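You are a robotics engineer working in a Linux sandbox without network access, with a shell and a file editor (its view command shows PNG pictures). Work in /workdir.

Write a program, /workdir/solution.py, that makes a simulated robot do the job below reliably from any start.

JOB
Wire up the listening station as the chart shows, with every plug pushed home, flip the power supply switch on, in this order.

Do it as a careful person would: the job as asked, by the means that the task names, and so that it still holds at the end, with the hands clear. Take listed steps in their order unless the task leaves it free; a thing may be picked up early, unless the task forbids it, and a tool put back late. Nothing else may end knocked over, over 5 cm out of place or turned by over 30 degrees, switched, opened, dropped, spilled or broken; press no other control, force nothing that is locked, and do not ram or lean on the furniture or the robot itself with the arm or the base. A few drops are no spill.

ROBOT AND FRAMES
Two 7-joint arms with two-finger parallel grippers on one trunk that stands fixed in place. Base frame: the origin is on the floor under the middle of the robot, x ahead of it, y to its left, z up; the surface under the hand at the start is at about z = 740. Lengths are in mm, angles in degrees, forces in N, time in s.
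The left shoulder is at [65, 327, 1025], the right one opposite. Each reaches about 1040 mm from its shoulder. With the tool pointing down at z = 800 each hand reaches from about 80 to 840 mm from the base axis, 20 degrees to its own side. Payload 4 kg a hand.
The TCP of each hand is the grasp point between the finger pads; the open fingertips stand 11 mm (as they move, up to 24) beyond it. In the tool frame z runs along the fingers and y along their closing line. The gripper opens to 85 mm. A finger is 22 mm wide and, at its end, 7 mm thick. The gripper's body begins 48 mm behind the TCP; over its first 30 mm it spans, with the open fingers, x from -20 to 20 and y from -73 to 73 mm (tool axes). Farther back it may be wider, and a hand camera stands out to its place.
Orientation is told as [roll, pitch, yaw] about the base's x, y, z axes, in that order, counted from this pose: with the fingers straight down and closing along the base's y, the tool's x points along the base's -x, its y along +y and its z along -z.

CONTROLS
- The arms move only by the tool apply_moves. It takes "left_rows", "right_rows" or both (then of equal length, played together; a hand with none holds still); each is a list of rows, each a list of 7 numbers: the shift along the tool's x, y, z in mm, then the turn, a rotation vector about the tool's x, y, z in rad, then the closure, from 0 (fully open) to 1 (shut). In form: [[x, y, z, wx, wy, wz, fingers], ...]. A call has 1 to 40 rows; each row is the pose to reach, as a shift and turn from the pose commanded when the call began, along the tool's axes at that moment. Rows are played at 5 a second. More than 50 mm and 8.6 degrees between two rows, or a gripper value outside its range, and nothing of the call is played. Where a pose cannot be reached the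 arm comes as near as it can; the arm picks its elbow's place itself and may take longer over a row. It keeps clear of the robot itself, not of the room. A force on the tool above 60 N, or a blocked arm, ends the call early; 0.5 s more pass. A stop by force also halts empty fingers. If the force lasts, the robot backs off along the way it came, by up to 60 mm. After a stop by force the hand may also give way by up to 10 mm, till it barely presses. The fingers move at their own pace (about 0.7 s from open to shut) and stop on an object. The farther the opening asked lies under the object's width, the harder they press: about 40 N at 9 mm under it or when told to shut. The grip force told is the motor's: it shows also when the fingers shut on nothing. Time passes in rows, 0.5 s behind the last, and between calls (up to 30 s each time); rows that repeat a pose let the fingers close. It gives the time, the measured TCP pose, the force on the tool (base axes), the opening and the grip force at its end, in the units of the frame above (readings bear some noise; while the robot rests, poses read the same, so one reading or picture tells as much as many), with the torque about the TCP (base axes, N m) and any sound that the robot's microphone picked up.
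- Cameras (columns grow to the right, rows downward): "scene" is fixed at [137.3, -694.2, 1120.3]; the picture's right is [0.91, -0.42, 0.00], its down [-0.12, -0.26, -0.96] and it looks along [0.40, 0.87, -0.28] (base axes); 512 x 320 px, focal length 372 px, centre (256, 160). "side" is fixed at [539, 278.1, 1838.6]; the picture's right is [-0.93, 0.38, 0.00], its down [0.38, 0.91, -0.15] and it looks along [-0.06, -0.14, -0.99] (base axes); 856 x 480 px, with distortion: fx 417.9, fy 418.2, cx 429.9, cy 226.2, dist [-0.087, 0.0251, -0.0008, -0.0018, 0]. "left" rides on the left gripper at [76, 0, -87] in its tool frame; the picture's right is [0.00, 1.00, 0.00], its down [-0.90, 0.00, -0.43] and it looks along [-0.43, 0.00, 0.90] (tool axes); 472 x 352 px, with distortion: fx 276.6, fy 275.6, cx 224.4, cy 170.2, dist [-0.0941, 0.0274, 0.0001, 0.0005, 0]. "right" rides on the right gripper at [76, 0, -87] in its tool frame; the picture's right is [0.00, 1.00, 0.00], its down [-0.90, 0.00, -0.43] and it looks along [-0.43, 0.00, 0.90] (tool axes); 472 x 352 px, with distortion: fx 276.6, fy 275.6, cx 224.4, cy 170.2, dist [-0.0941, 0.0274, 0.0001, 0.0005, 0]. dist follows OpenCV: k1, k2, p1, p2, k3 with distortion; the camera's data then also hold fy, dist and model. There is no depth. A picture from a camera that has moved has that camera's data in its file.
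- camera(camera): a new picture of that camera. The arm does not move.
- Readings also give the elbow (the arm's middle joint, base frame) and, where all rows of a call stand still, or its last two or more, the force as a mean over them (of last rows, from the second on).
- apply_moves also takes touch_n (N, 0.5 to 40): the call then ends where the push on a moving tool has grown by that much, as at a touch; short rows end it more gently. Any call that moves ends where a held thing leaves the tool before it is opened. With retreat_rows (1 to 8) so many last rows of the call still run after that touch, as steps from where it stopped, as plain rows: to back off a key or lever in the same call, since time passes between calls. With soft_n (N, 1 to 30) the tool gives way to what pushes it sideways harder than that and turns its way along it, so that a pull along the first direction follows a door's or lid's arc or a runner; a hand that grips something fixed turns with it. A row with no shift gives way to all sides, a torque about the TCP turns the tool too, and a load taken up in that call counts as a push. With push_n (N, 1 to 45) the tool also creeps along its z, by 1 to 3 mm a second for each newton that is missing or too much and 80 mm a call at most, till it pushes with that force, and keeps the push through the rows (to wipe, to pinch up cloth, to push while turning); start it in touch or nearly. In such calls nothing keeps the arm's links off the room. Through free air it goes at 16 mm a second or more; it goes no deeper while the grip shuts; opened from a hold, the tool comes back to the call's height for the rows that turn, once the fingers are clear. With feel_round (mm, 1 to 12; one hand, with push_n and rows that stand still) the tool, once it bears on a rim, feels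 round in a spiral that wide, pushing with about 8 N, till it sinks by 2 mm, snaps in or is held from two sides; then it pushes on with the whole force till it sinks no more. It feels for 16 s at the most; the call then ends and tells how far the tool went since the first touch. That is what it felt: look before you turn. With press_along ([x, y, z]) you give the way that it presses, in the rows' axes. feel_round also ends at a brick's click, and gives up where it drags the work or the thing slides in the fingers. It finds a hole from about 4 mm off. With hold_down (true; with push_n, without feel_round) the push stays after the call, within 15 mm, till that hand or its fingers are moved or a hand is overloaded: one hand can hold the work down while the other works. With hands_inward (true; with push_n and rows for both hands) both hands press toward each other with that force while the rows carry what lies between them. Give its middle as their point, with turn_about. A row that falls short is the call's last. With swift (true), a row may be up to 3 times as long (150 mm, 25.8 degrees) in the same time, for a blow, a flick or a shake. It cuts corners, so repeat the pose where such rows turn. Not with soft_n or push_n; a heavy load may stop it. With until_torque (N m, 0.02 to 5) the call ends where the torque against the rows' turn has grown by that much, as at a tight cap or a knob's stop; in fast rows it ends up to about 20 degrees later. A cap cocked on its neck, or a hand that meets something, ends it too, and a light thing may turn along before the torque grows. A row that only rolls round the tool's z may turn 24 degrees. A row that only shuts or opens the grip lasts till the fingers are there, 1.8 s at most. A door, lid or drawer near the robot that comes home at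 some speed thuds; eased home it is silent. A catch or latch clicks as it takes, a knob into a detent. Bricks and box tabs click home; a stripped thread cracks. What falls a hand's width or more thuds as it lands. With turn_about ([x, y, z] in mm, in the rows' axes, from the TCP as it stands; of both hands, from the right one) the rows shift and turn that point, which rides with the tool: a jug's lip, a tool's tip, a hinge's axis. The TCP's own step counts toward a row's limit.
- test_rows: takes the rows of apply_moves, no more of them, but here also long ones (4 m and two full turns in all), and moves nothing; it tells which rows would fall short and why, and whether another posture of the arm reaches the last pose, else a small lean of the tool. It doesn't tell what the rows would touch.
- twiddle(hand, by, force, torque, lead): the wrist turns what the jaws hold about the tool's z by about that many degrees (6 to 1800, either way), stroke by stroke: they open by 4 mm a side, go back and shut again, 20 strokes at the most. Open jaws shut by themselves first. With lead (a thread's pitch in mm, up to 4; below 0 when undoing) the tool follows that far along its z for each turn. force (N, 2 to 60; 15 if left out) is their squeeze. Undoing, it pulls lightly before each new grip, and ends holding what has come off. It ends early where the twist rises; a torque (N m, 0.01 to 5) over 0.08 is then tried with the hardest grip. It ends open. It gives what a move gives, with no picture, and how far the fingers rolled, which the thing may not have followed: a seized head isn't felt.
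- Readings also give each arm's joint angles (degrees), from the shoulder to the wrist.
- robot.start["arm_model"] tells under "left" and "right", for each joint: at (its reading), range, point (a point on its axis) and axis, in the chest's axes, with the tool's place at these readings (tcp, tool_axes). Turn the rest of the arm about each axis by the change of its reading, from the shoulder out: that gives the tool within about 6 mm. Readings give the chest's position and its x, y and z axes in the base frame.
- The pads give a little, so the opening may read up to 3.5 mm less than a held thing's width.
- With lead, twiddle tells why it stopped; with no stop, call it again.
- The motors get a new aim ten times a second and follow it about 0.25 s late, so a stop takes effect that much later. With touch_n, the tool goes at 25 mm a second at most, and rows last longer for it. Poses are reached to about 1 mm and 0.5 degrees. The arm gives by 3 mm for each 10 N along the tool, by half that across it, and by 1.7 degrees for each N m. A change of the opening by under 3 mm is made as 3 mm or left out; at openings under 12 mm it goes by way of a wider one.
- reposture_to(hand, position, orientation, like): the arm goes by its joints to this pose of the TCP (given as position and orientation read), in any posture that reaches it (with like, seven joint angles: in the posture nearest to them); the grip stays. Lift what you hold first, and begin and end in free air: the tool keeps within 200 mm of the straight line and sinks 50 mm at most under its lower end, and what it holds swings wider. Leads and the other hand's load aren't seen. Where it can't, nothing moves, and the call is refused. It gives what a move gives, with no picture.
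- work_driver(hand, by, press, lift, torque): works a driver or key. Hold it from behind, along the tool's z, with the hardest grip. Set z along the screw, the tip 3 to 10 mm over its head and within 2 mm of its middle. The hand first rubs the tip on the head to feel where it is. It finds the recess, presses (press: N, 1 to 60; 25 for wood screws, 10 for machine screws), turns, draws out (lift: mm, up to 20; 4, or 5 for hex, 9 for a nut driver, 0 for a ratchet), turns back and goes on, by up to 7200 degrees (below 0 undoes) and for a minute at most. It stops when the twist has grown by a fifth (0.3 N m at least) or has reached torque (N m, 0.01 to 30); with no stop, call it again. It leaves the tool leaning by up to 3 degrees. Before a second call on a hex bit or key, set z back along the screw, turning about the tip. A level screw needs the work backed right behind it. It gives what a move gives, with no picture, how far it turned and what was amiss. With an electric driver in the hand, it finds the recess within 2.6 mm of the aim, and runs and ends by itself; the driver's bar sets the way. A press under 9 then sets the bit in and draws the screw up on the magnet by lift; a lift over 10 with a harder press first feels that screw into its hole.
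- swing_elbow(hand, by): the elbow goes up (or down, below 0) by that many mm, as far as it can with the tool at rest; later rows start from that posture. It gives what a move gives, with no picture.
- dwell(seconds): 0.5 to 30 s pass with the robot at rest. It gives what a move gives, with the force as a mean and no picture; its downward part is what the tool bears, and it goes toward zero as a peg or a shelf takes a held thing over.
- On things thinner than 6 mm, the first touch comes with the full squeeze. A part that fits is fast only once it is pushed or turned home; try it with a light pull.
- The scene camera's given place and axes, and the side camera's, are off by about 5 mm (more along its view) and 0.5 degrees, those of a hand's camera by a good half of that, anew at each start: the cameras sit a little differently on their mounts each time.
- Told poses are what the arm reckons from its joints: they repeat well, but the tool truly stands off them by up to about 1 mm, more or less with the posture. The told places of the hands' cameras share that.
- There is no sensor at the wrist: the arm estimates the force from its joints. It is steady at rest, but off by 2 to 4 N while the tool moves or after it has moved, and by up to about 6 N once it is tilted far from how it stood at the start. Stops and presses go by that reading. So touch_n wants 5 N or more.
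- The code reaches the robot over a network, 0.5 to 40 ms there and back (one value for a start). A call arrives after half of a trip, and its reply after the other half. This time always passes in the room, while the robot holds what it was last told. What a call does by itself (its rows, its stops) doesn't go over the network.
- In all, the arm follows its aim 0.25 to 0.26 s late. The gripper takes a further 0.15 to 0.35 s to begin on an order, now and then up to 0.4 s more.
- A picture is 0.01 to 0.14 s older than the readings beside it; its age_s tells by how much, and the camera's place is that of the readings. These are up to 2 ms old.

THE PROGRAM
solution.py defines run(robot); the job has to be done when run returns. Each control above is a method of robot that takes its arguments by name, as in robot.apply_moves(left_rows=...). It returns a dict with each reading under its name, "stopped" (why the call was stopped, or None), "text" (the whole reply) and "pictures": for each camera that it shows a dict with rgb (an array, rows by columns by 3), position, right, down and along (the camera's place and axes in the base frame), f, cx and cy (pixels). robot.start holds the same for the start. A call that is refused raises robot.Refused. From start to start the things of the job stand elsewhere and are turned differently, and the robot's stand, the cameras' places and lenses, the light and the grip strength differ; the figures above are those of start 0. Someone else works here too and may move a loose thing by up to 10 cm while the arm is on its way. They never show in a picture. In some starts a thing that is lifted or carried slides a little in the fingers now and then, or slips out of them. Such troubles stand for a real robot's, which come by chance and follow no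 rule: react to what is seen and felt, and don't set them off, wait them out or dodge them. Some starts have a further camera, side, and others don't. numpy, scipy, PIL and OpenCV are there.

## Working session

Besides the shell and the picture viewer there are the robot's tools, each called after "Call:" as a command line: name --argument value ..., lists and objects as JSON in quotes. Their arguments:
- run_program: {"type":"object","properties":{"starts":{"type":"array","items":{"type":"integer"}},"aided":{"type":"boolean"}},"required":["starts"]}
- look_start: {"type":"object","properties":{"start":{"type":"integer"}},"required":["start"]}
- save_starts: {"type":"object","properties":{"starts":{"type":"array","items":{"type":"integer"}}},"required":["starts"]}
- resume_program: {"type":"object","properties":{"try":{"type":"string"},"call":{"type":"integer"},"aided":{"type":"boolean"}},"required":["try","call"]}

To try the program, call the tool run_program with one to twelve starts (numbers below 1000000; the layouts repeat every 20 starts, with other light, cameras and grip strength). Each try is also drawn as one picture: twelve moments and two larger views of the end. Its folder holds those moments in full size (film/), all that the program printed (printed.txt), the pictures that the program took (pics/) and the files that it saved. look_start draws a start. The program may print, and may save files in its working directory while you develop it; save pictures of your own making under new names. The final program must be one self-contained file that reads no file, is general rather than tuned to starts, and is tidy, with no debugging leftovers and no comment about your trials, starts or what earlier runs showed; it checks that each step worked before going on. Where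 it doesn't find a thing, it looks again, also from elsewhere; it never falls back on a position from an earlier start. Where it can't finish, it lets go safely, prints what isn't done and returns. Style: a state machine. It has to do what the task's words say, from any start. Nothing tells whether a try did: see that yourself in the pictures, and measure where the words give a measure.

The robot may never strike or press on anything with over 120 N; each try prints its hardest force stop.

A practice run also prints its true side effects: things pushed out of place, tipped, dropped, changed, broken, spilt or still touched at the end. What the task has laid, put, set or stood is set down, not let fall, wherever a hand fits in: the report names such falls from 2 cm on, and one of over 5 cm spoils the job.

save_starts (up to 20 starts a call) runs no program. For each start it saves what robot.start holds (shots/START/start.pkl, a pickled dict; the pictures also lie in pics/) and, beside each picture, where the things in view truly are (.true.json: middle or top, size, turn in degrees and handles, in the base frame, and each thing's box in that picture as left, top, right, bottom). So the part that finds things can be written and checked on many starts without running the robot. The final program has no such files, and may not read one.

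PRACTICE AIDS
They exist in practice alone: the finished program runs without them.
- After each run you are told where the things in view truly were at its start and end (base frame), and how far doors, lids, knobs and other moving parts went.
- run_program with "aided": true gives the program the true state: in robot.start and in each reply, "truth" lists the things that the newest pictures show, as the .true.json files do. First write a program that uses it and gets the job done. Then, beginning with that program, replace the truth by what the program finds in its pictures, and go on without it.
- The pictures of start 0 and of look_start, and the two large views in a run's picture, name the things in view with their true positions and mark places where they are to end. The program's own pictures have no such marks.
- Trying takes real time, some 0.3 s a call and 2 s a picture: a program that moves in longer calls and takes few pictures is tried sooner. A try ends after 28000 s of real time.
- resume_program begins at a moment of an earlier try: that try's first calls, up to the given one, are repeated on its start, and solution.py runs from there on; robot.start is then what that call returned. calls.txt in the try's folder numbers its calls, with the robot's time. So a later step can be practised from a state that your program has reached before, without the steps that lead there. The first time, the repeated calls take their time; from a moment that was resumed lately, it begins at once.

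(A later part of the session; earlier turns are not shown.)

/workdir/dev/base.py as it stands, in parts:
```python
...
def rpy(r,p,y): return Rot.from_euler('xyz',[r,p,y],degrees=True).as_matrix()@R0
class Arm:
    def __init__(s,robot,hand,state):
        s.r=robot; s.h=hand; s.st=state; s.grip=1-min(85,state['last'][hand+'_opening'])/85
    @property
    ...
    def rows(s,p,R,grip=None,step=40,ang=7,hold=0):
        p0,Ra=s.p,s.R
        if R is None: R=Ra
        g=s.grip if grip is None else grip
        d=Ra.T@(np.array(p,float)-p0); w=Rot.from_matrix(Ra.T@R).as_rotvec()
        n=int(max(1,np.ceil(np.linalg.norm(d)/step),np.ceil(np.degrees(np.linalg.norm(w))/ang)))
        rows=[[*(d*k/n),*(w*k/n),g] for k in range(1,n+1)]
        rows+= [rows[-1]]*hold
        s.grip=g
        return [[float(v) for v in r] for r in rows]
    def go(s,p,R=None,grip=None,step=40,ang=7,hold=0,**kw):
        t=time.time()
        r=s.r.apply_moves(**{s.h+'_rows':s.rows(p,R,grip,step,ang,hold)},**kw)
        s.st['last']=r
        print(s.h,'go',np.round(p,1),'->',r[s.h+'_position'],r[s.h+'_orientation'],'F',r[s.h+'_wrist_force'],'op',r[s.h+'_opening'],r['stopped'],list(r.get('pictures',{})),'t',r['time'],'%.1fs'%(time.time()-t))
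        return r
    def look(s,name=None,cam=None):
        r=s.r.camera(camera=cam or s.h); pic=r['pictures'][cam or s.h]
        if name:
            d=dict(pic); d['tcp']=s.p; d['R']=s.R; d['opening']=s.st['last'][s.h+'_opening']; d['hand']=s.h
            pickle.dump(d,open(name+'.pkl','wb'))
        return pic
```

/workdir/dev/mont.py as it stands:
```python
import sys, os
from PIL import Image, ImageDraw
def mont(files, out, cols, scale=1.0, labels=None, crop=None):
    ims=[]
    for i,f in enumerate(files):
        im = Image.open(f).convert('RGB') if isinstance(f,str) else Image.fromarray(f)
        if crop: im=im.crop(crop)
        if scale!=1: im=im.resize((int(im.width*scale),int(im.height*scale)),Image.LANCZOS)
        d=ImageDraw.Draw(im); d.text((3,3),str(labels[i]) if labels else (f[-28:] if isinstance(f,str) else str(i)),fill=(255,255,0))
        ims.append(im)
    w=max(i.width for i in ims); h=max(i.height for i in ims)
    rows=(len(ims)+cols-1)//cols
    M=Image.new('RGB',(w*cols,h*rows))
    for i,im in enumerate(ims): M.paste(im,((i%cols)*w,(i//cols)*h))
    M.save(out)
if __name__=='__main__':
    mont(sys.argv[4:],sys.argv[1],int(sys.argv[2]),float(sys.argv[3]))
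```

```bash
cd /workdir; python3 - <<'EOF'
import pickle,sys
sys.path.insert(0,'dev')
from mont import mont
n=['Lc5','Lc4','Lc3','Lc2','Lc1','Rc1','Rc3','Rc4','Rc5']
mont([pickle.load(open(f'runs/002_start0/{k}.pkl','rb'))['rgb'][::-1,::-1].copy() for k in n],'dev/m.png',3,1.35,labels=n)
EOF
```

```text
(no output)
```

View /workdir/dev/m.png

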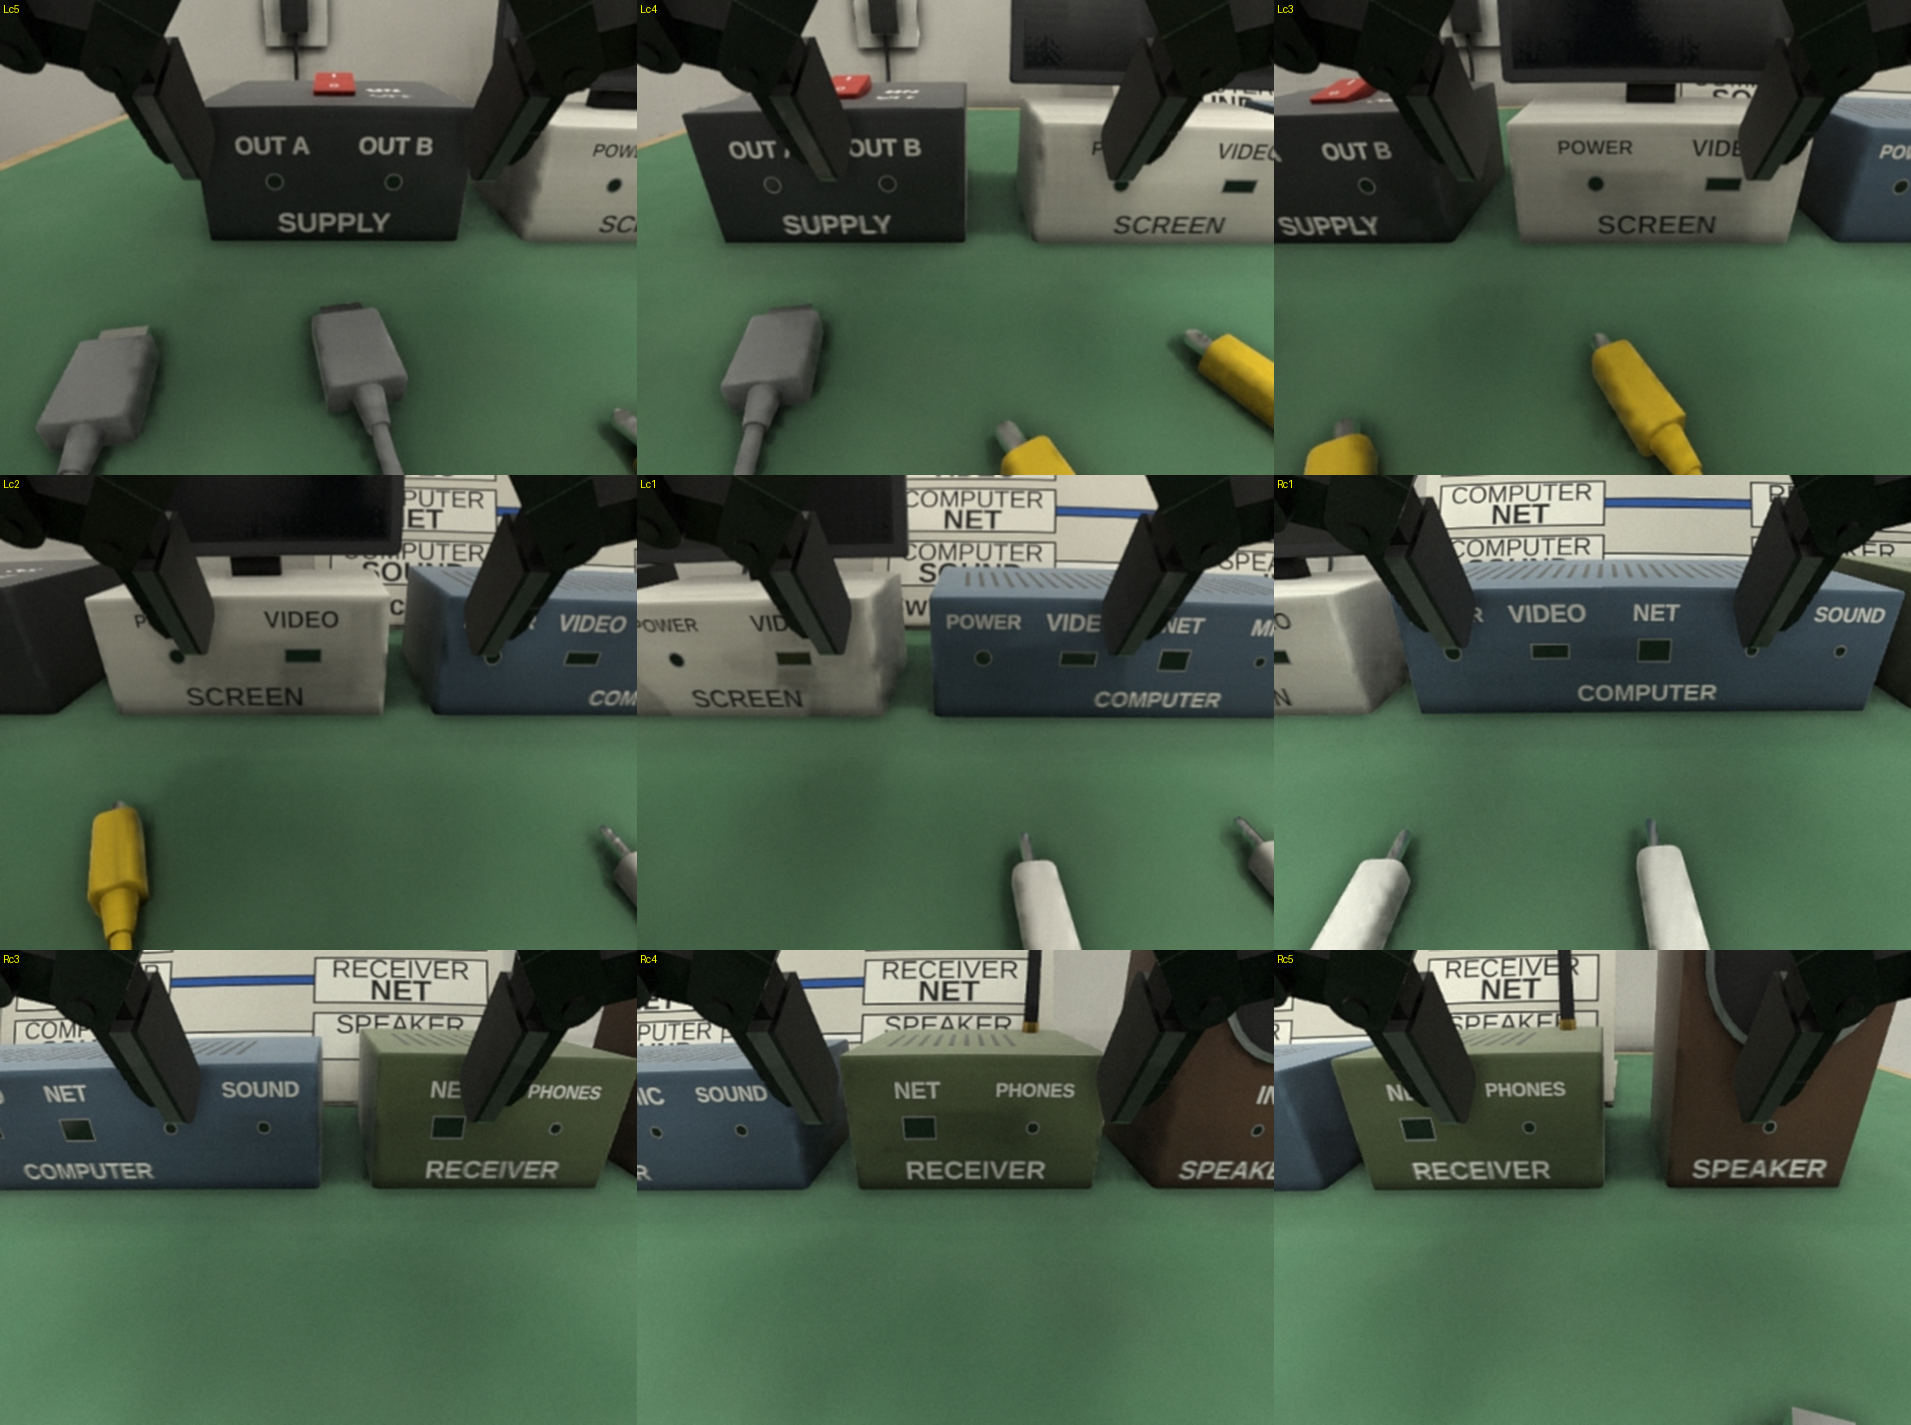

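```bash
cd /workdir; cat > dev/cam.py <<'EOF'
import numpy as np, cv2, pickle
class Cam:
    def __init__(s,pic):
        s.rgb=pic['rgb']; s.pos=np.array(pic['position'],float)
        M=np.array([pic['right'],pic['down'],pic['along']],float)
        u,_,v=np.linalg.svd(M); s.M=u@v
        s.fx=pic['f']; s.fy=pic.get('fy',pic['f']); s.cx=pic['cx']; s.cy=pic['cy']
        s.dist=np.array(pic.get('dist',np.zeros(5)),float)
    def project(s,P):
        q=(np.asarray(P,float)-s.pos)@s.M.T
        z=np.maximum(q[...,2],1e-3); x=q[...,0]/z; y=q[...,1]/z
        k1,k2,p1,p2,k3=s.dist; r2=x*x+y*y; g=1+r2*(k1+r2*(k2+r2*k3))
        return np.stack([s.fx*(x*g+2*p1*x*y+p2*(r2+2*x*x))+s.cx, s.fy*(y*g+p1*(r2+2*y*y)+2*p2*x*y)+s.cy],-1)
    def ray(s,uv):
        uv=np.asarray(uv,float); K=np.array([[s.fx,0,s.cx],[0,s.fy,s.cy],[0,0,1]])
        n=cv2.undistortPointsIter(uv.reshape(-1,1,2),K,s.dist,None,None,(3,30,1e-9)).reshape(uv.shape)
        d=np.concatenate([n,np.ones(uv.shape[:-1]+(1,))],-1)@s.M
        return d/np.linalg.norm(d,axis=-1,keepdims=True)
    def hit(s,uv,axis,val):
        d=s.ray(uv); t=(val-s.pos[axis])/d[...,axis]; return s.pos+d*t[...,None]
    def sample(s,P,interp=cv2.INTER_CUBIC):
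        uv=s.project(P).astype(np.float32)
        return cv2.remap(s.rgb,uv[...,0],uv[...,1],interp)
def load(f): return Cam(pickle.load(open(f,'rb')))
def panel(c,x,y0,y1,z0,z1,res):
    Y,Z=np.meshgrid(np.arange(y0,y1,-res),np.arange(z0,z1,-res))
    return c.sample(np.stack([np.full_like(Y,x,dtype=float),Y,Z],-1))
def tri(cams,uvs):
    A=np.zeros((3,3)); b=np.zeros(3)
    for c,uv in zip(cams,uvs):
        d=c.ray(np.array(uv,float)); Q=np.eye(3)-np.outer(d,d); A+=Q; b+=Q@c.pos
    return np.linalg.solve(A,b)
EOF
python3 - <<'EOF'
import sys; sys.path.insert(0,'dev')
from cam import *
def uv(x,y,col,row): return (471.5-(x-637*col)/1.35, 351.5-(y-475*row)/1.35)
C={k:load(f'runs/002_start0/{k}.pkl') for k in ['Lc5','Lc4','Lc3','Lc2','Lc1','Rc1','Rc3','Rc4','Rc5']}
print(tri([C['Lc5'],C['Lc4']],[uv(274,181,0,0),uv(772,184,1,0)]))
print(tri([C['Lc5'],C['Lc4'],C['Lc3']],[uv(393,181,0,0),uv(887,184,1,0),uv(1367,186,2,0)]))
print(tri([C['Lc5'],C['Lc3'],C['Lc1']],[uv(614,185,0,0),uv(1595,184,2,0),uv(676,659,1,1)]))
print(tri([C['Lc4'],C['Lc3'],C['Lc2'],C['Lc1']],[uv(1239,186,1,0),uv(1723,184,2,0),uv(303,656,0,1),uv(793,659,1,1)]))
print(tri([C['Rc1'],C['Rc3'],C['Rc4']],[uv(1840,651,2,1),uv(263,1128,0,2),uv(741,1130,1,2)]))
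print(tri([C['Rc5'],C['Rc3'],C['Rc4']],[uv(1418,1129,2,2),uv(448,1127,0,2),uv(919,1128,1,2)]))
print(tri([C['Rc5'],C['Rc4']],[uv(1770,1127,2,2),uv(1257,1130,1,2)]))
EOF
```

```text
[633.63199458 460.46595623 770.33146764]
[633.10925248 407.9996963  770.3609466 ]
[632.42435665 305.15408236 770.53550451]
[632.20118523 248.80014974 770.3144127 ]
[ 6.28349911e+02 -4.49638758e-01  7.75110944e+02]
[628.66988462 -78.68212456 774.76851558]
[ 631.79793484 -230.56056528  774.02259224]
```

```bash
cd /workdir; python3 - <<'EOF'
import sys; sys.path.insert(0,'dev')
from cam import *
from PIL import Image, ImageDraw
items=[('Lc5',633.3,435),('Lc3',632.4,280),('Rc1',629,90),('Rc4',628.7,-100),('Rc5',629.5,-190)]
out=[]
for k,x,y in items:
    c=load(f'runs/002_start0/{k}.pkl')
    im=Image.fromarray(panel(c,x,y+130,y-130,810,735,0.25)); d=ImageDraw.Draw(im)
    for yy in range(y-130,y+130):
        if yy%10==0:
            u=(y+130-yy)*4; d.line([u,0,u,6],fill=(255,255,0)); 
            if yy%20==0: d.text((u-8,8),str(yy),fill=(255,255,0))
    for zz in range(740,810,10):
        v=(810-zz)*4; d.line([0,v,6,v],fill=(255,255,0)); d.text((8,v-5),str(zz),fill=(255,255,0))
    out.append(np.array(im))
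Image.fromarray(np.vstack(out)).save('dev/m.png')
EOF
```

```text
(no output)
```

View /workdir/dev/m.png

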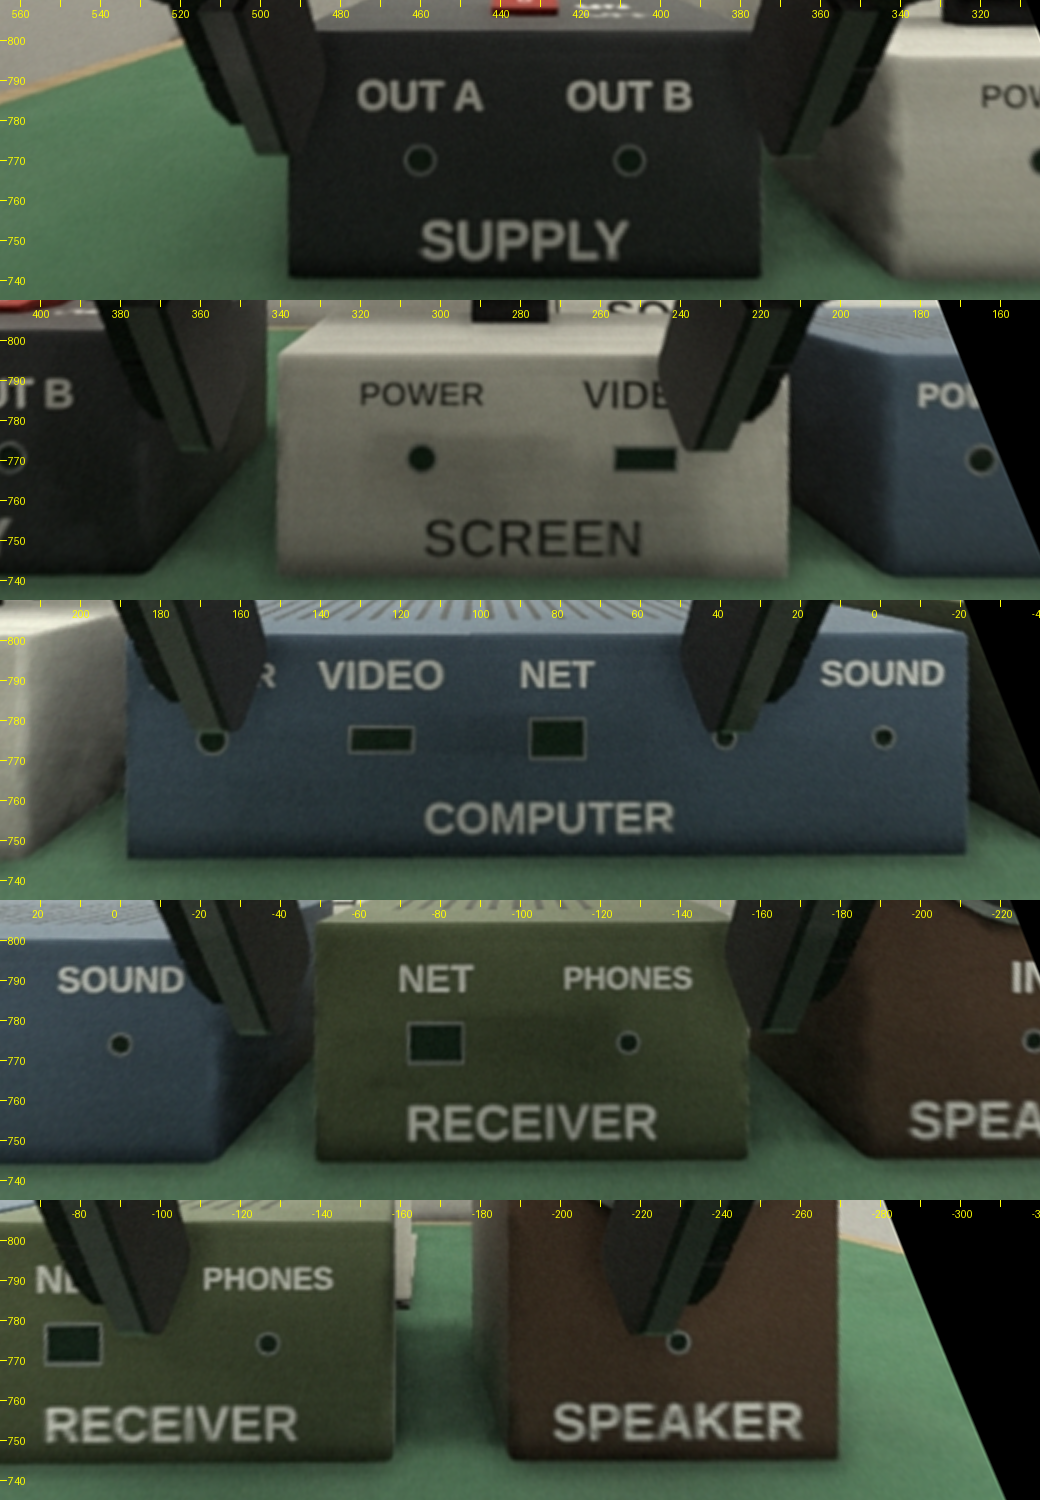

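```bash
cd /workdir; cat dev/base.py > solution.py; cat >> solution.py <<'EOF'
def tr(r,col):
    return [(t['centre'],t['yaw'],t['tilt']) for t in r['truth'] if t['name']==col+' plug'] if isinstance(r['truth'],list) else [(t['centre'],t['yaw'],t['tilt']) for t in r['truth']['things'] if t['name']==col+' plug']
def run(robot):
    st={'last':robot.start}
    L=Arm(robot,'left',st); Rr=Arm(robot,'right',st)
    Rr.go([400,-300,1050],rpy(0,0,0))
    T=-15
    def side(col):
        r=robot.camera(camera='side'); print('   truth',tr(r,col)); return tr(r,col)
    def pick(A,c,yaw,w,name):
        R=rpy(0,T,yaw); c=np.array(c,float)
        low=24*np.cos(np.radians(T))+11*abs(np.sin(np.radians(T)))
        tip=np.array([c[0],c[1],741.5+11*abs(np.sin(np.radians(T)))])
        p=tip-R[:,2]*24
        A.go(p+[0,0,60],R,grip=1-(w+20)/85,hold=2); A.look(name+'_a')
        A.go(p+[0,0,15],R); A.look(name+'_b')
        A.go(p,R,hold=1); A.look(name+'_c')
        r=A.go(p,R,grip=1,hold=3); print(r['text']); A.look(name+'_d')
        A.go(p+[0,0,50],R); A.look(name+'_e')
        return R.T@(c-p)
    def put(A,off,y,name,col):
        R=rpy(0,T,0)
        p=np.array([632-24-15,y,770])-R@off
        A.go(p+[-20,0,30],R); A.look(name+'_f'); side(col)
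        A.go(p,R,hold=1); A.look(name+'_g'); side(col)
        r=A.go(p+[20,0,0],R,touch_n=6,step=5); print(r['text']); A.look(name+'_h');side(col)
        r=robot.apply_moves(**{A.h+'_rows':[[0,0,0,0,0,0,1]]*3},push_n=25,feel_round=5,press_along=[float(v) for v in R.T@[1,0,0]]); st['last']=r; print(r['text']); A.look(name+'_i');side(col)
        A.go(A.p,None,grip=1-30/85,hold=3); A.look(name+'_j')
        A.go(A.p+[-20,0,80],None); A.look(name+'_k'); side(col); robot.camera(camera='scene')
    off=pick(L,[509,355,746],27,12,'y1')
    put(L,off,461,'y1','yellow')
    L.go([400,400,1000],rpy(0,0,0)); side('yellow')
    off=pick(Rr,[446,16,746],8,12,'r1')
    put(Rr,off,166,'r1','red')
    Rr.go([400,-100,1000],rpy(0,0,0)); side('red')
EOF
```

```text
(no output)
```

Call:
run_program --starts '[0]' --aided true

```text
start 0: the program ran to its end; ended at 52 s after 61 calls; force stops 0; side effects: none; picture: runs/003_start0/film.png
truly, at the start (base frame, mm): yellow lead middle [426.0, 275.0, 742.0]; yellow plug middle [509.0, 355.0, 746.0], turned -63.0 degrees; yellow plug middle [539.0, 294.0, 746.0], turned -63.0 degrees; red lead middle [342.0, -33.0, 741.0]; red plug middle [446.0, 16.0, 746.0], turned -82.0 degrees; red plug middle [456.0, -51.0, 746.0], turned -82.0 degrees; grey lead middle [437.0, 442.0, 742.0]; grey plug middle [538.0, 496.0, 745.0], turned -79.0 degrees; grey plug middle [551.0, 429.0, 745.0], turned -79.0 degrees; blue lead middle [379.0, -190.0, 743.0]; blue plug middle [496.0, -195.0, 746.0], turned -109.0 degrees; blue plug middle [474.0, -259.0, 746.0], turned -109.0 degrees; white lead middle [415.0, 113.0, 742.0]; white plug middle [525.0, 155.0, 745.0], turned -86.0 degrees; white plug middle [530.0,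 87.0, 745.0], turned -86.0 degrees; power supply switch middle [672.0, 435.0, 804.0], turned to -12.0 degrees (shut -12.0, open 12.0)
truly, at the end (base frame, mm): yellow lead middle [472.0, 407.0, 750.0]; yellow plug middle [612.0, 461.0, 771.0], turned -90.0 degrees; yellow plug middle [542.0, 297.0, 746.0], turned -116.0 degrees; red lead middle [455.0, 114.0, 751.0]; red plug middle [615.0, 166.0, 771.0], turned -90.0 degrees; red plug middle [462.0, -47.0, 746.0], turned -157.0 degrees; grey lead middle [437.0, 442.0, 742.0]; grey plug middle [538.0, 496.0, 745.0], turned -79.0 degrees; grey plug middle [551.0, 429.0, 745.0], turned -79.0 degrees; blue lead middle [379.0, -190.0, 743.0]; blue plug middle [496.0, -195.0, 746.0], turned -109.0 degrees; blue plug middle [474.0, -259.0, 746.0], turned -109.0 degrees; white lead middle [415.0, 113.0, 742.0]; white plug middle [525.0, 155.0, 745.0], turned -86.0 degrees; white plug middle [530.0, 87.0, 745.0], turned -86.0 degrees; power supply switch middle [672.0, 435.0, 804.0], turned to -12.0 degrees (shut -12.0, open 12.0)
truly, parts that move: power supply switch turns from -12 (shut) to 12 (open) degrees: -12 at the start, -12 to -12 on the way, -12 at the end
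 [-0.17, 0.04, 0.15]
left_opening: 29.9
left_grasp_force: 0.0
left_joint angles: [107.6, -42.7, 79.1, 107.9, 42.2, 84.0, 142.5]
left_elbow: [155.3, 593.9, 1337.9]
right_position: [603.0, 165.8, 792.3]
right_orientation: [0.1, -14.9, -0.1]
right_wrist_force: [-0.9, 0.9, 0.4]
right_torque: [-0.19, -0.01, 0.04]
right_opening: 11.9
right_grasp_force: 39.2
right_joint angles: [46.0, 65.7, -2.6, 44.3, 15.2, 60.5, 126.6]
right_elbow: [330.1, -57.8, 1197.9]
right joints allow a turn about the tool's z of: [330.0, -60.0]
chest position: [0.0, -0.0, 1025.0]
chest axes: [[1.0, 0.0, 0.0], [0.0, 1.0, 0.0], [0.0, 0.0, 1.0]]
stopped in row 4 (right hand): the force on the tool changed by as much as was asked; the commanded pose now lies on the row's line, as far along as the tool got
   truth [([609.0, 166.0, 770.0], -90.0, 90), ([461.0, -48.0, 746.0], -154.0, 90)]
time: 46.3
left_position: [400.4, 399.8, 1000.1]
left_orientation: [0.1, -0.1, -0.2]
left_wrist_force: [-0.1, 2.2, -1.6]
left_mean force: [0.46, 1.64, -2.03]
left_torque: [-0.36, -0.09, 0.13]
left_opening: 29.9
left_grasp_force: 0.2
left_joint angles: [107.6, -42.7, 79.1, 107.9, 42.2, 84.0, 142.5]
left_elbow: [155.3, 593.9, 1337.9]
right_position: [611.5, 166.7, 794.3]
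right_orientation: [-2.4, -9.6, 0.1]
right_wrist_force: [-2.1, -1.1, 0.5]
right_mean force: [-10.7, -1.96, 3.28]
right_torque: [-0.03, -0.19, 0.09]
right_opening: 11.9
right_grasp_force: 39.7
right_joint angles: [44.6, 73.5, -4.4, 25.1, 13.2, 76.8, 131.7]
right_elbow: [351.0, -51.0, 1145.0]
right joints allow a turn about the tool's z of: [320.0, -40.0]
the right tool went since the first touch: [8.4, 0.8, 1.9]
chest position: [0.1, -0.0, 1025.0]
chest axes: [[1.0, -0.0001, 0.0], [0.0001, 1.0, 0.0], [0.0, 0.0, 1.0]]
heard: snap
stopped in row 3 (right hand): it sank and bears again, or is held from two sides; the commanded pose is now the measured one
   truth [([615.0, 166.0, 772.0], -90.0, 85), ([462.0, -47.0, 746.0], -157.0, 90)]
right go [611.5 166.7 794.3] -> [612.3, 167.3, 793.9] [-2.4, -9.6, 0.1] F [-0.6, 0.2, 1.8] op 29.5 None [] t 48.1 1.6s
right go [592.3 167.3 873.9] -> [591.8, 167.2, 872.9] [-2.4, -9.6, 0.1] F [-0.3, -1.4, 0.2] op 29.5 None [] t 49.3 0.7s
   truth [([615.0, 166.0, 771.0], -90.0, 86), ([462.0, -47.0, 746.0], -157.0, 90)]
right go [ 400 -100 1000] -> [400.3, -100.1, 1002.1] [0.2, -0.1, -0.1] F [0.0, 1.0, 1.6] op 29.9 None [] t 52.0 1.5s
   truth [([615.0, 166.0, 771.0], -90.0, 86), ([462.0, -47.0, 746.0], -157.0, 90)]
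```

```bash
cd /workdir; grep -E "go |truth|stopped|heard|went since|mean force|^left_opening|grasp_force: [1-9]" runs/003_start0/printed.txt | cut -c1-170 | head -70; python3 - <<'EOF'
import pickle,sys
sys.path.insert(0,'dev')
from mont import mont
n=['y1_a','y1_c','y1_d','y1_e','y1_g','y1_h','y1_i','y1_j','y1_k','r1_g','r1_i','r1_j']
mont([pickle.load(open(f'runs/003_start0/{k}.pkl','rb'))['rgb'][::-1,::-1].copy() for k in n],'dev/m.png',4,1,labels=n)
EOF
```

```text
right go [ 400 -300 1050] -> [399.5, -299.8, 1049.6] [-0.1, 0.0, 0.1] F [-0.7, 0.0, 2.1] op 85.3 None [] t 2.5 1.7s
left go [503.5 352.2 827.5] -> [503.9, 352.3, 827.0] [-0.1, -15.1, 27.0] F [0.4, 0.0, -0.2] op 31.7 None [] t 5.3 1.8s
left go [503.5 352.2 782.5] -> [502.5, 351.6, 782.9] [0.0, -15.0, 27.0] F [0.2, 0.8, -1.0] op 31.7 None [] t 6.5 0.8s
left go [503.5 352.2 767.5] -> [504.0, 352.6, 767.9] [0.0, -15.0, 27.0] F [-0.4, -0.2, -0.5] op 31.7 None [] t 7.5 0.6s
left go [503.5 352.2 767.5] -> [504.0, 352.6, 767.9] [0.0, -15.0, 27.0] F [-0.2, -0.2, -0.3] op 11.9 None [] t 9.4 1.8s
left_mean force: [-0.29, -0.28, -0.35]
left_opening: 11.9
left_grasp_force: 39.4
right_mean force: [-0.02, -0.96, 1.02]
left go [503.5 352.2 817.5] -> [503.2, 351.4, 817.9] [0.0, -15.0, 27.0] F [-0.7, 0.7, -1.7] op 11.9 None [] t 10.4 1.5s
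left go [566.8 461.  821.5] -> [566.5, 461.5, 820.7] [0.1, -15.0, 0.0] F [-0.7, 1.3, -2.1] op 11.9 None [] t 12.0 3.3s
   truth [([572.0, 461.0, 799.0], -90.0, 90), ([541.0, 297.0, 746.0], -104.0, 90)]
left go [586.8 461.  791.5] -> [587.1, 460.6, 791.0] [0.2, -15.0, 0.0] F [-1.1, -0.2, -3.7] op 11.9 None [] t 13.0 2.1s
   truth [([593.0, 460.0, 769.0], -90.0, 90), ([541.0, 297.0, 746.0], -104.0, 90)]
left go [606.8 461.  791.5] -> [602.9, 461.6, 791.7] [0.1, -15.0, 0.1] F [-0.8, -0.4, -1.7] op 11.9 stopped in row 4 (left hand): the force on the tool changed by as much
left_opening: 11.9
left_grasp_force: 39.4
stopped in row 4 (left hand): the force on the tool changed by as much as was asked; the commanded pose now lies on the row's line, as far along as the tool got
   truth [([609.0, 461.0, 770.0], -90.0, 90), ([542.0, 297.0, 746.0], -114.0, 90)]
left_mean force: [-11.69, 0.8, 0.65]
left_opening: 11.9
left_grasp_force: 39.9
right_mean force: [-0.2, -0.48, 1.53]
the left tool went since the first touch: [6.5, -0.2, 3.4]
stopped in row 3 (left hand): it sank and bears again, or is held from two sides; the commanded pose is now the measured one
   truth [([612.0, 461.0, 773.0], -90.0, 82), ([542.0, 297.0, 746.0], -115.0, 90)]
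left go [609.7 461.3 795.1] -> [609.7, 461.3, 795.1] [1.0, -6.5, -0.3] F [-1.1, 0.6, -1.8] op 29.9 None [] t 25.7 1.9s
left go [589.7 461.3 875.1] -> [590.6, 461.2, 875.6] [1.0, -6.5, -0.3] F [0.2, 1.9, -1.2] op 29.9 None [] t 27.0 0.7s
   truth [([612.0, 461.0, 771.0], -90.0, 88), ([542.0, 297.0, 746.0], -116.0, 90)]
left go [ 400  400 1000] -> [399.4, 400.1, 999.3] [0.3, -0.3, -0.1] F [-0.2, 1.6, -0.5] op 29.5 None [] t 28.8 1.1s
   truth [([612.0, 461.0, 771.0], -90.0, 88), ([542.0, 297.0, 746.0], -116.0, 90)]
right go [439.8  15.1 827.5] -> [439.5, 15.2, 826.9] [0.1, -15.2, 8.1] F [-0.9, -0.1, 0.4] op 32.0 None [] t 31.8 1.9s
right go [439.8  15.1 782.5] -> [440.0, 14.0, 782.3] [-0.3, -14.9, 8.2] F [0.1, 0.6, 2.0] op 32.0 None [] t 32.8 0.6s
right go [439.8  15.1 767.5] -> [440.2, 16.0, 768.2] [0.1, -15.1, 7.7] F [1.2, -0.5, 1.9] op 32.0 None [] t 33.7 0.6s
right go [439.8  15.1 767.5] -> [440.1, 14.9, 768.0] [0.1, -15.1, 7.7] F [1.9, 0.1, 2.9] op 11.9 None [] t 35.1 1.2s
left_mean force: [-0.04, 2.0, -1.57]
left_opening: 29.9
right_mean force: [1.5, 0.02, 2.51]
right_grasp_force: 40.0
right go [439.8  15.1 817.5] -> [438.9, 15.3, 817.6] [0.0, -14.7, 8.4] F [0.3, 1.0, 2.5] op 11.9 None [] t 36.2 1.7s
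right go [566.8 166.  821.5] -> [566.8, 166.0, 820.8] [0.0, -14.9, -0.1] F [1.4, 0.2, 0.2] op 11.9 None [] t 37.8 3.6s
   truth [([573.0, 167.0, 799.0], -90.0, 90), ([461.0, -48.0, 746.0], -148.0, 90)]
right go [586.8 166.  791.5] -> [587.2, 165.6, 791.6] [0.0, -15.0, -0.1] F [-0.6, 1.0, 0.6] op 11.9 None [] t 38.8 2.4s
   truth [([593.0, 166.0, 770.0], -90.0, 90), ([461.0, -48.0, 746.0], -148.0, 90)]
right go [606.8 166.  791.5] -> [603.0, 165.8, 792.3] [0.1, -14.9, -0.1] F [-0.9, 0.9, 0.4] op 11.9 stopped in row 4 (right hand): the force on the tool changed by as muc
left_opening: 29.9
right_grasp_force: 39.2
stopped in row 4 (right hand): the force on the tool changed by as much as was asked; the commanded pose now lies on the row's line, as far along as the tool got
   truth [([609.0, 166.0, 770.0], -90.0, 90), ([461.0, -48.0, 746.0], -154.0, 90)]
left_mean force: [0.46, 1.64, -2.03]
left_opening: 29.9
right_mean force: [-10.7, -1.96, 3.28]
right_grasp_force: 39.7
the right tool went since the first touch: [8.4, 0.8, 1.9]
heard: snap
stopped in row 3 (right hand): it sank and bears again, or is held from two sides; the commanded pose is now the measured one
   truth [([615.0, 166.0, 772.0], -90.0, 85), ([462.0, -47.0, 746.0], -157.0, 90)]
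right go [611.5 166.7 794.3] -> [612.3, 167.3, 793.9] [-2.4, -9.6, 0.1] F [-0.6, 0.2, 1.8] op 29.5 None [] t 48.1 1.6s
right go [592.3 167.3 873.9] -> [591.8, 167.2, 872.9] [-2.4, -9.6, 0.1] F [-0.3, -1.4, 0.2] op 29.5 None [] t 49.3 0.7s
   truth [([615.0, 166.0, 771.0], -90.0, 86), ([462.0, -47.0, 746.0], -157.0, 90)]
right go [ 400 -100 1000] -> [400.3, -100.1, 1002.1] [0.2, -0.1, -0.1] F [0.0, 1.0, 1.6] op 29.9 None [] t 52.0 1.5s
   truth [([615.0, 166.0, 771.0], -90.0, 86), ([462.0, -47.0, 746.0], -157.0, 90)]
```

View /workdir/dev/m.png

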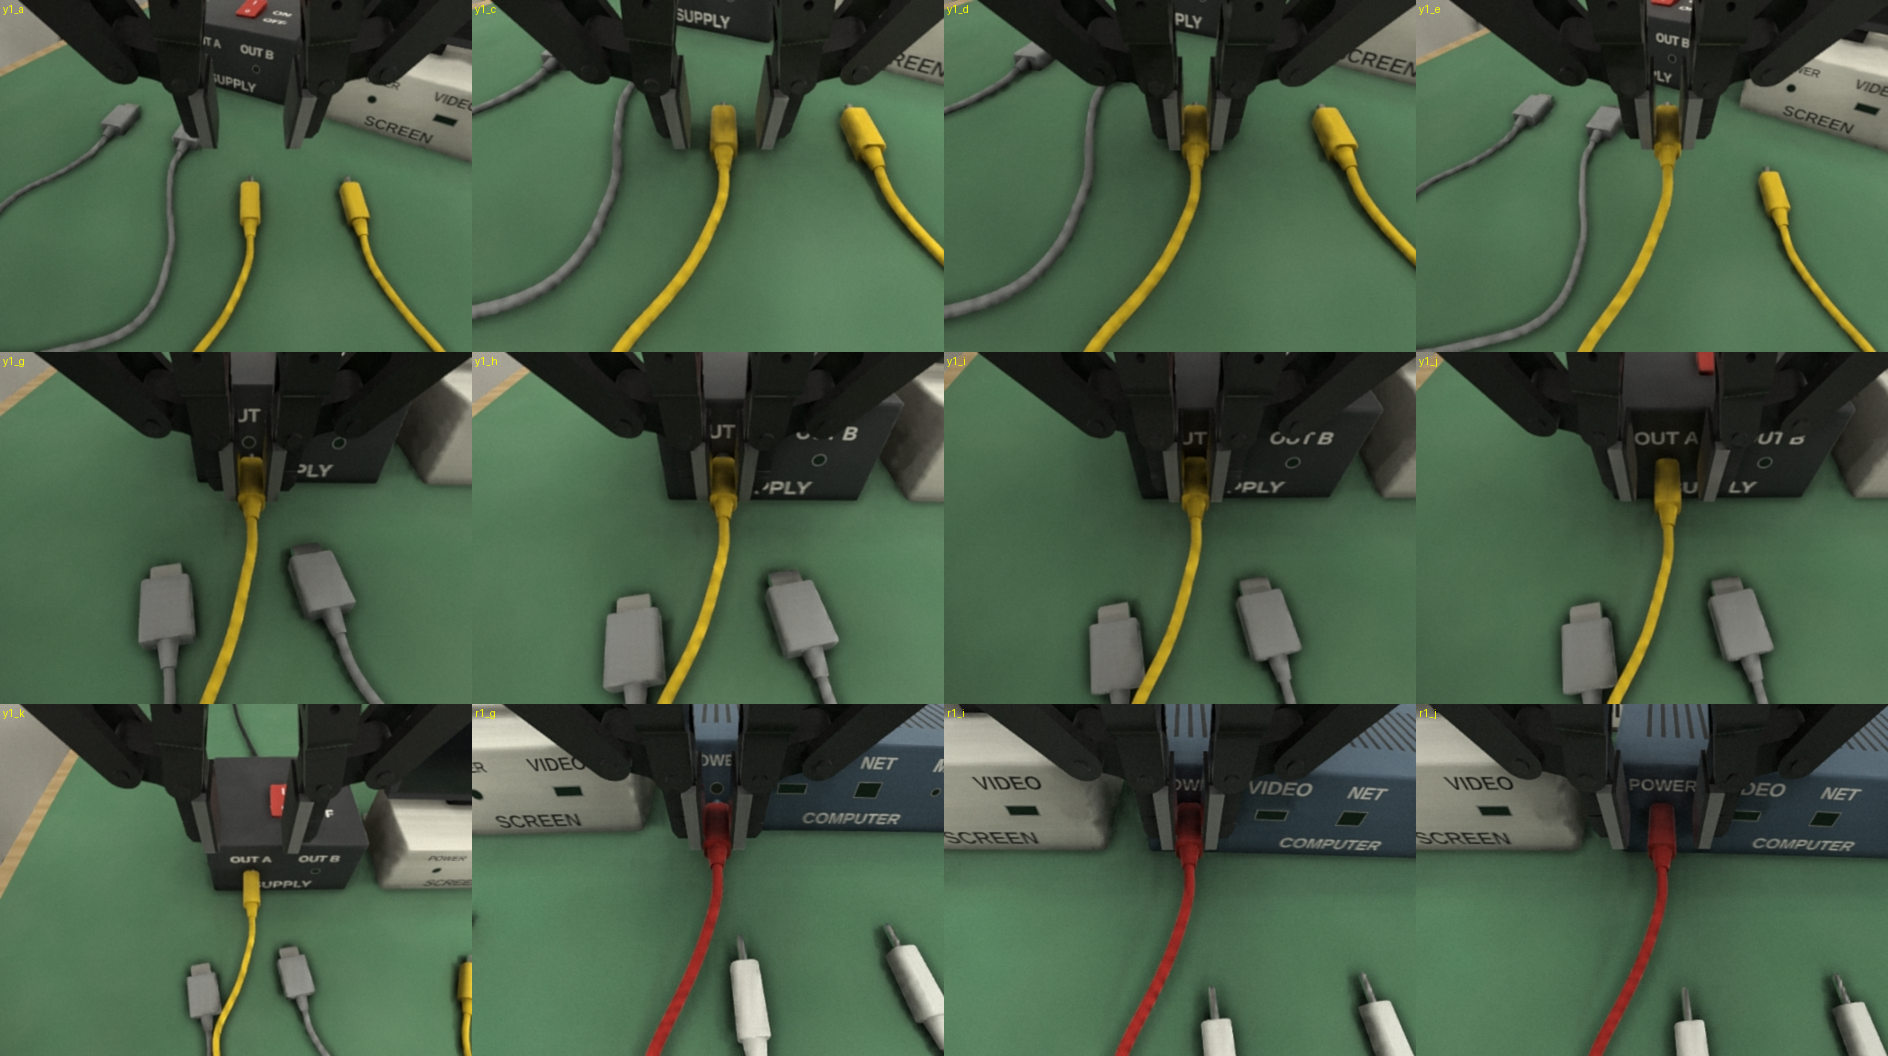

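View /workdir/runs/003_start0/film.png

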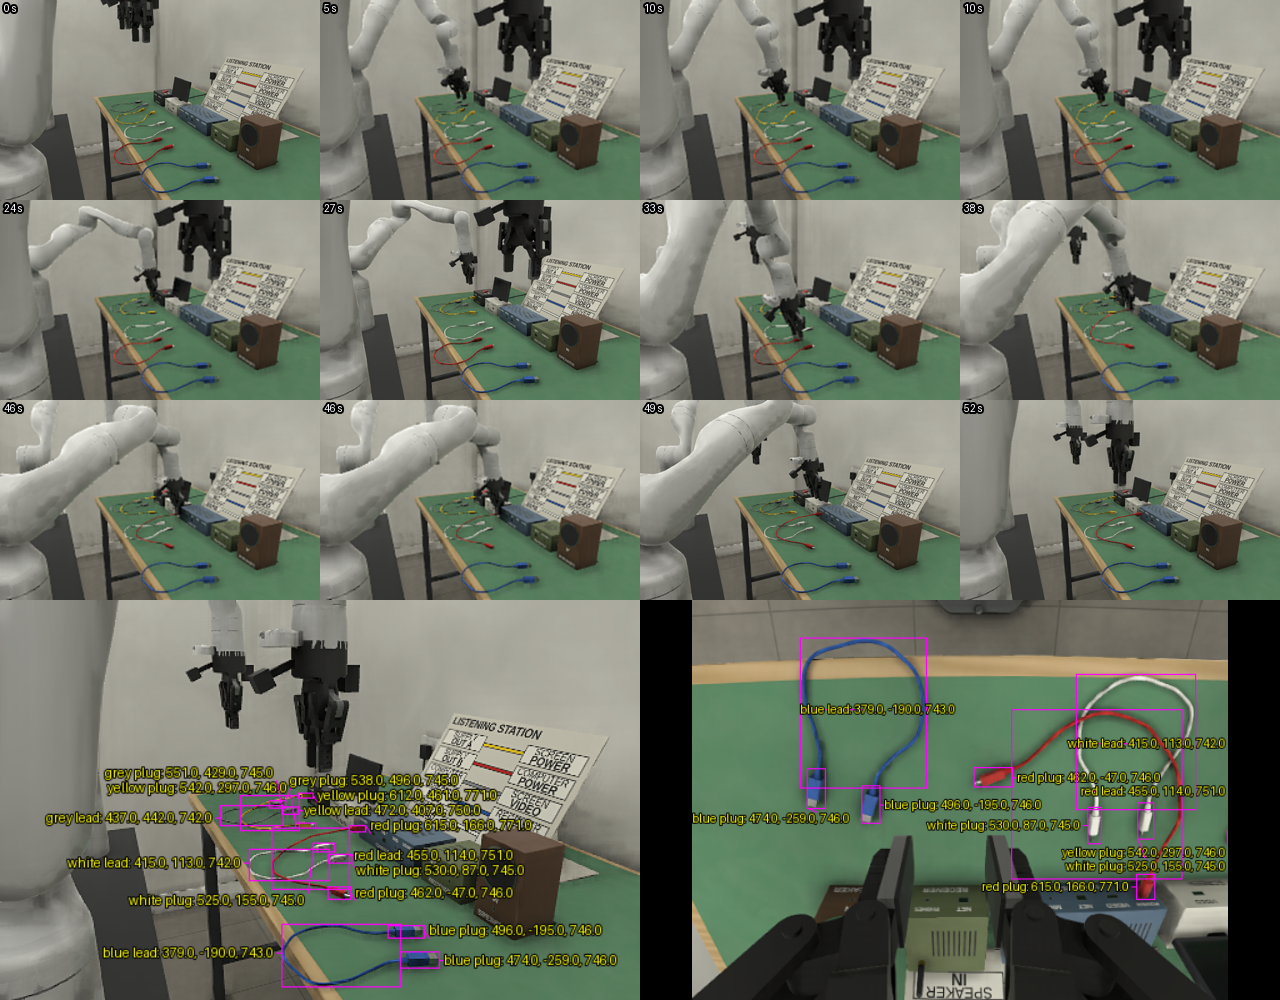

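```bash
cd /workdir; sed -n 10,22p runs/003_start0/calls.txt; python3 - <<'EOF'
s=open('dev/base.py').read()
s=s.replace("s.grip=1-min(85,state['last'][hand+'_opening'])/85","s.grip=1-min(85,state['last'][hand+'_opening'])/85 if state['last'][hand+'_grasp_force']<5 else 1.0; s.cp=s.p; s.cR=s.R; s.quiet=False")
s=s.replace("p0,Ra=s.p,s.R","p0,Ra=s.cp,s.cR")
s=s.replace("        s.st['last']=r\n","""        s.st['last']=r
        if r['stopped']:
            d=np.array(p,float)-s.cp; k=np.dot(s.p-s.cp,d)/max(d@d,1e-9)
            if 'measured one' in r['stopped']: s.cp,s.cR=s.p,s.R
            else: s.cp=s.cp+np.clip(k,0,1)*d
        else:
            s.cp=np.array(p,float); s.cR=s.cR if R is None else R
""")
s=s.replace("print(s.h,'go',np.round(p,1),'->',r[s.h+'_position'],r[s.h+'_orientation'],'F',r[s.h+'_wrist_force'],'op',r[s.h+'_opening'],r['stopped'],list(r.get('pictures',{})),'t',r['time'],'%.1fs'%(time.time()-t))","if not s.quiet: print(s.h[0],np.round(p,1),'->',r[s.h+'_position'],r[s.h+'_orientation'],'F',r.get(s.h+'_mean force',r[s.h+'_wrist_force']),'op',r[s.h+'_opening'],(r['stopped'] or '')[:70],r.get('heard',''))")
s+='''
def tr(r,col):
    T=r['truth'] if isinstance(r['truth'],list) else r['truth']['things']
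    return [(t['centre'],t['yaw'],t['tilt']) for t in T if t['name']==col+' plug']
'''
open('dev/base.py','w').write(s)
EOF
cat dev/base.py > solution.py; cat >> solution.py <<'EOF'
def run(robot):
    st={'last':robot.start}
    print([k for k in robot.start])
    if 'left_position' not in robot.start: st['last']=robot.dwell(seconds=0.5)
    L=Arm(robot,'left',st)
    R=rpy(0,-15,0); L.cp=np.array([586.8,461,791.5]); L.cR=R
    L.quiet=True
    for dy,dz in [(0,5),(0,3),(0,2),(0,1.5),(0,1),(0,0),(0,-1),(0,-1.5),(0,-2),(0,-3),(1,0),(1.5,0),(2,0),(3,0),(-1,0),(-1.5,0),(-2,0),(-3,0)]:
        L.go([595,461+dy,791.5+dz],R,hold=1); a=L.p
        r=L.go([612,461+dy,791.5+dz],R,touch_n=5,step=2)
        print((dy,dz),'pre',a,'post',L.p,L.F,r.get('heard'),(r['stopped'] or '')[:16])
        L.go([595,461+dy,791.5+dz],R)
    L.quiet=False
    L.go([595,461,791.5],R)
    for x in np.arange(598,618,1.0):
        L.go([x,461,791.5],R,hold=2)
    r=robot.camera(camera='side'); print(tr(r,'yellow'))
    for x in np.arange(616,600,-1.0):
        L.go([x,461,791.5],R,hold=2)
    r=robot.camera(camera='side'); print(tr(r,'yellow'))
EOF
```

```text
10 10.4 s apply_moves
11 10.4 s camera
12 12.0 s apply_moves
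13 12.0 s camera
14 12.0 s camera
15 13.0 s apply_moves
16 13.0 s camera
17 13.0 s camera
18 14.7 s apply_moves
19 14.7 s camera
20 14.8 s camera
21 23.9 s apply_moves
22 23.9 s camera
```

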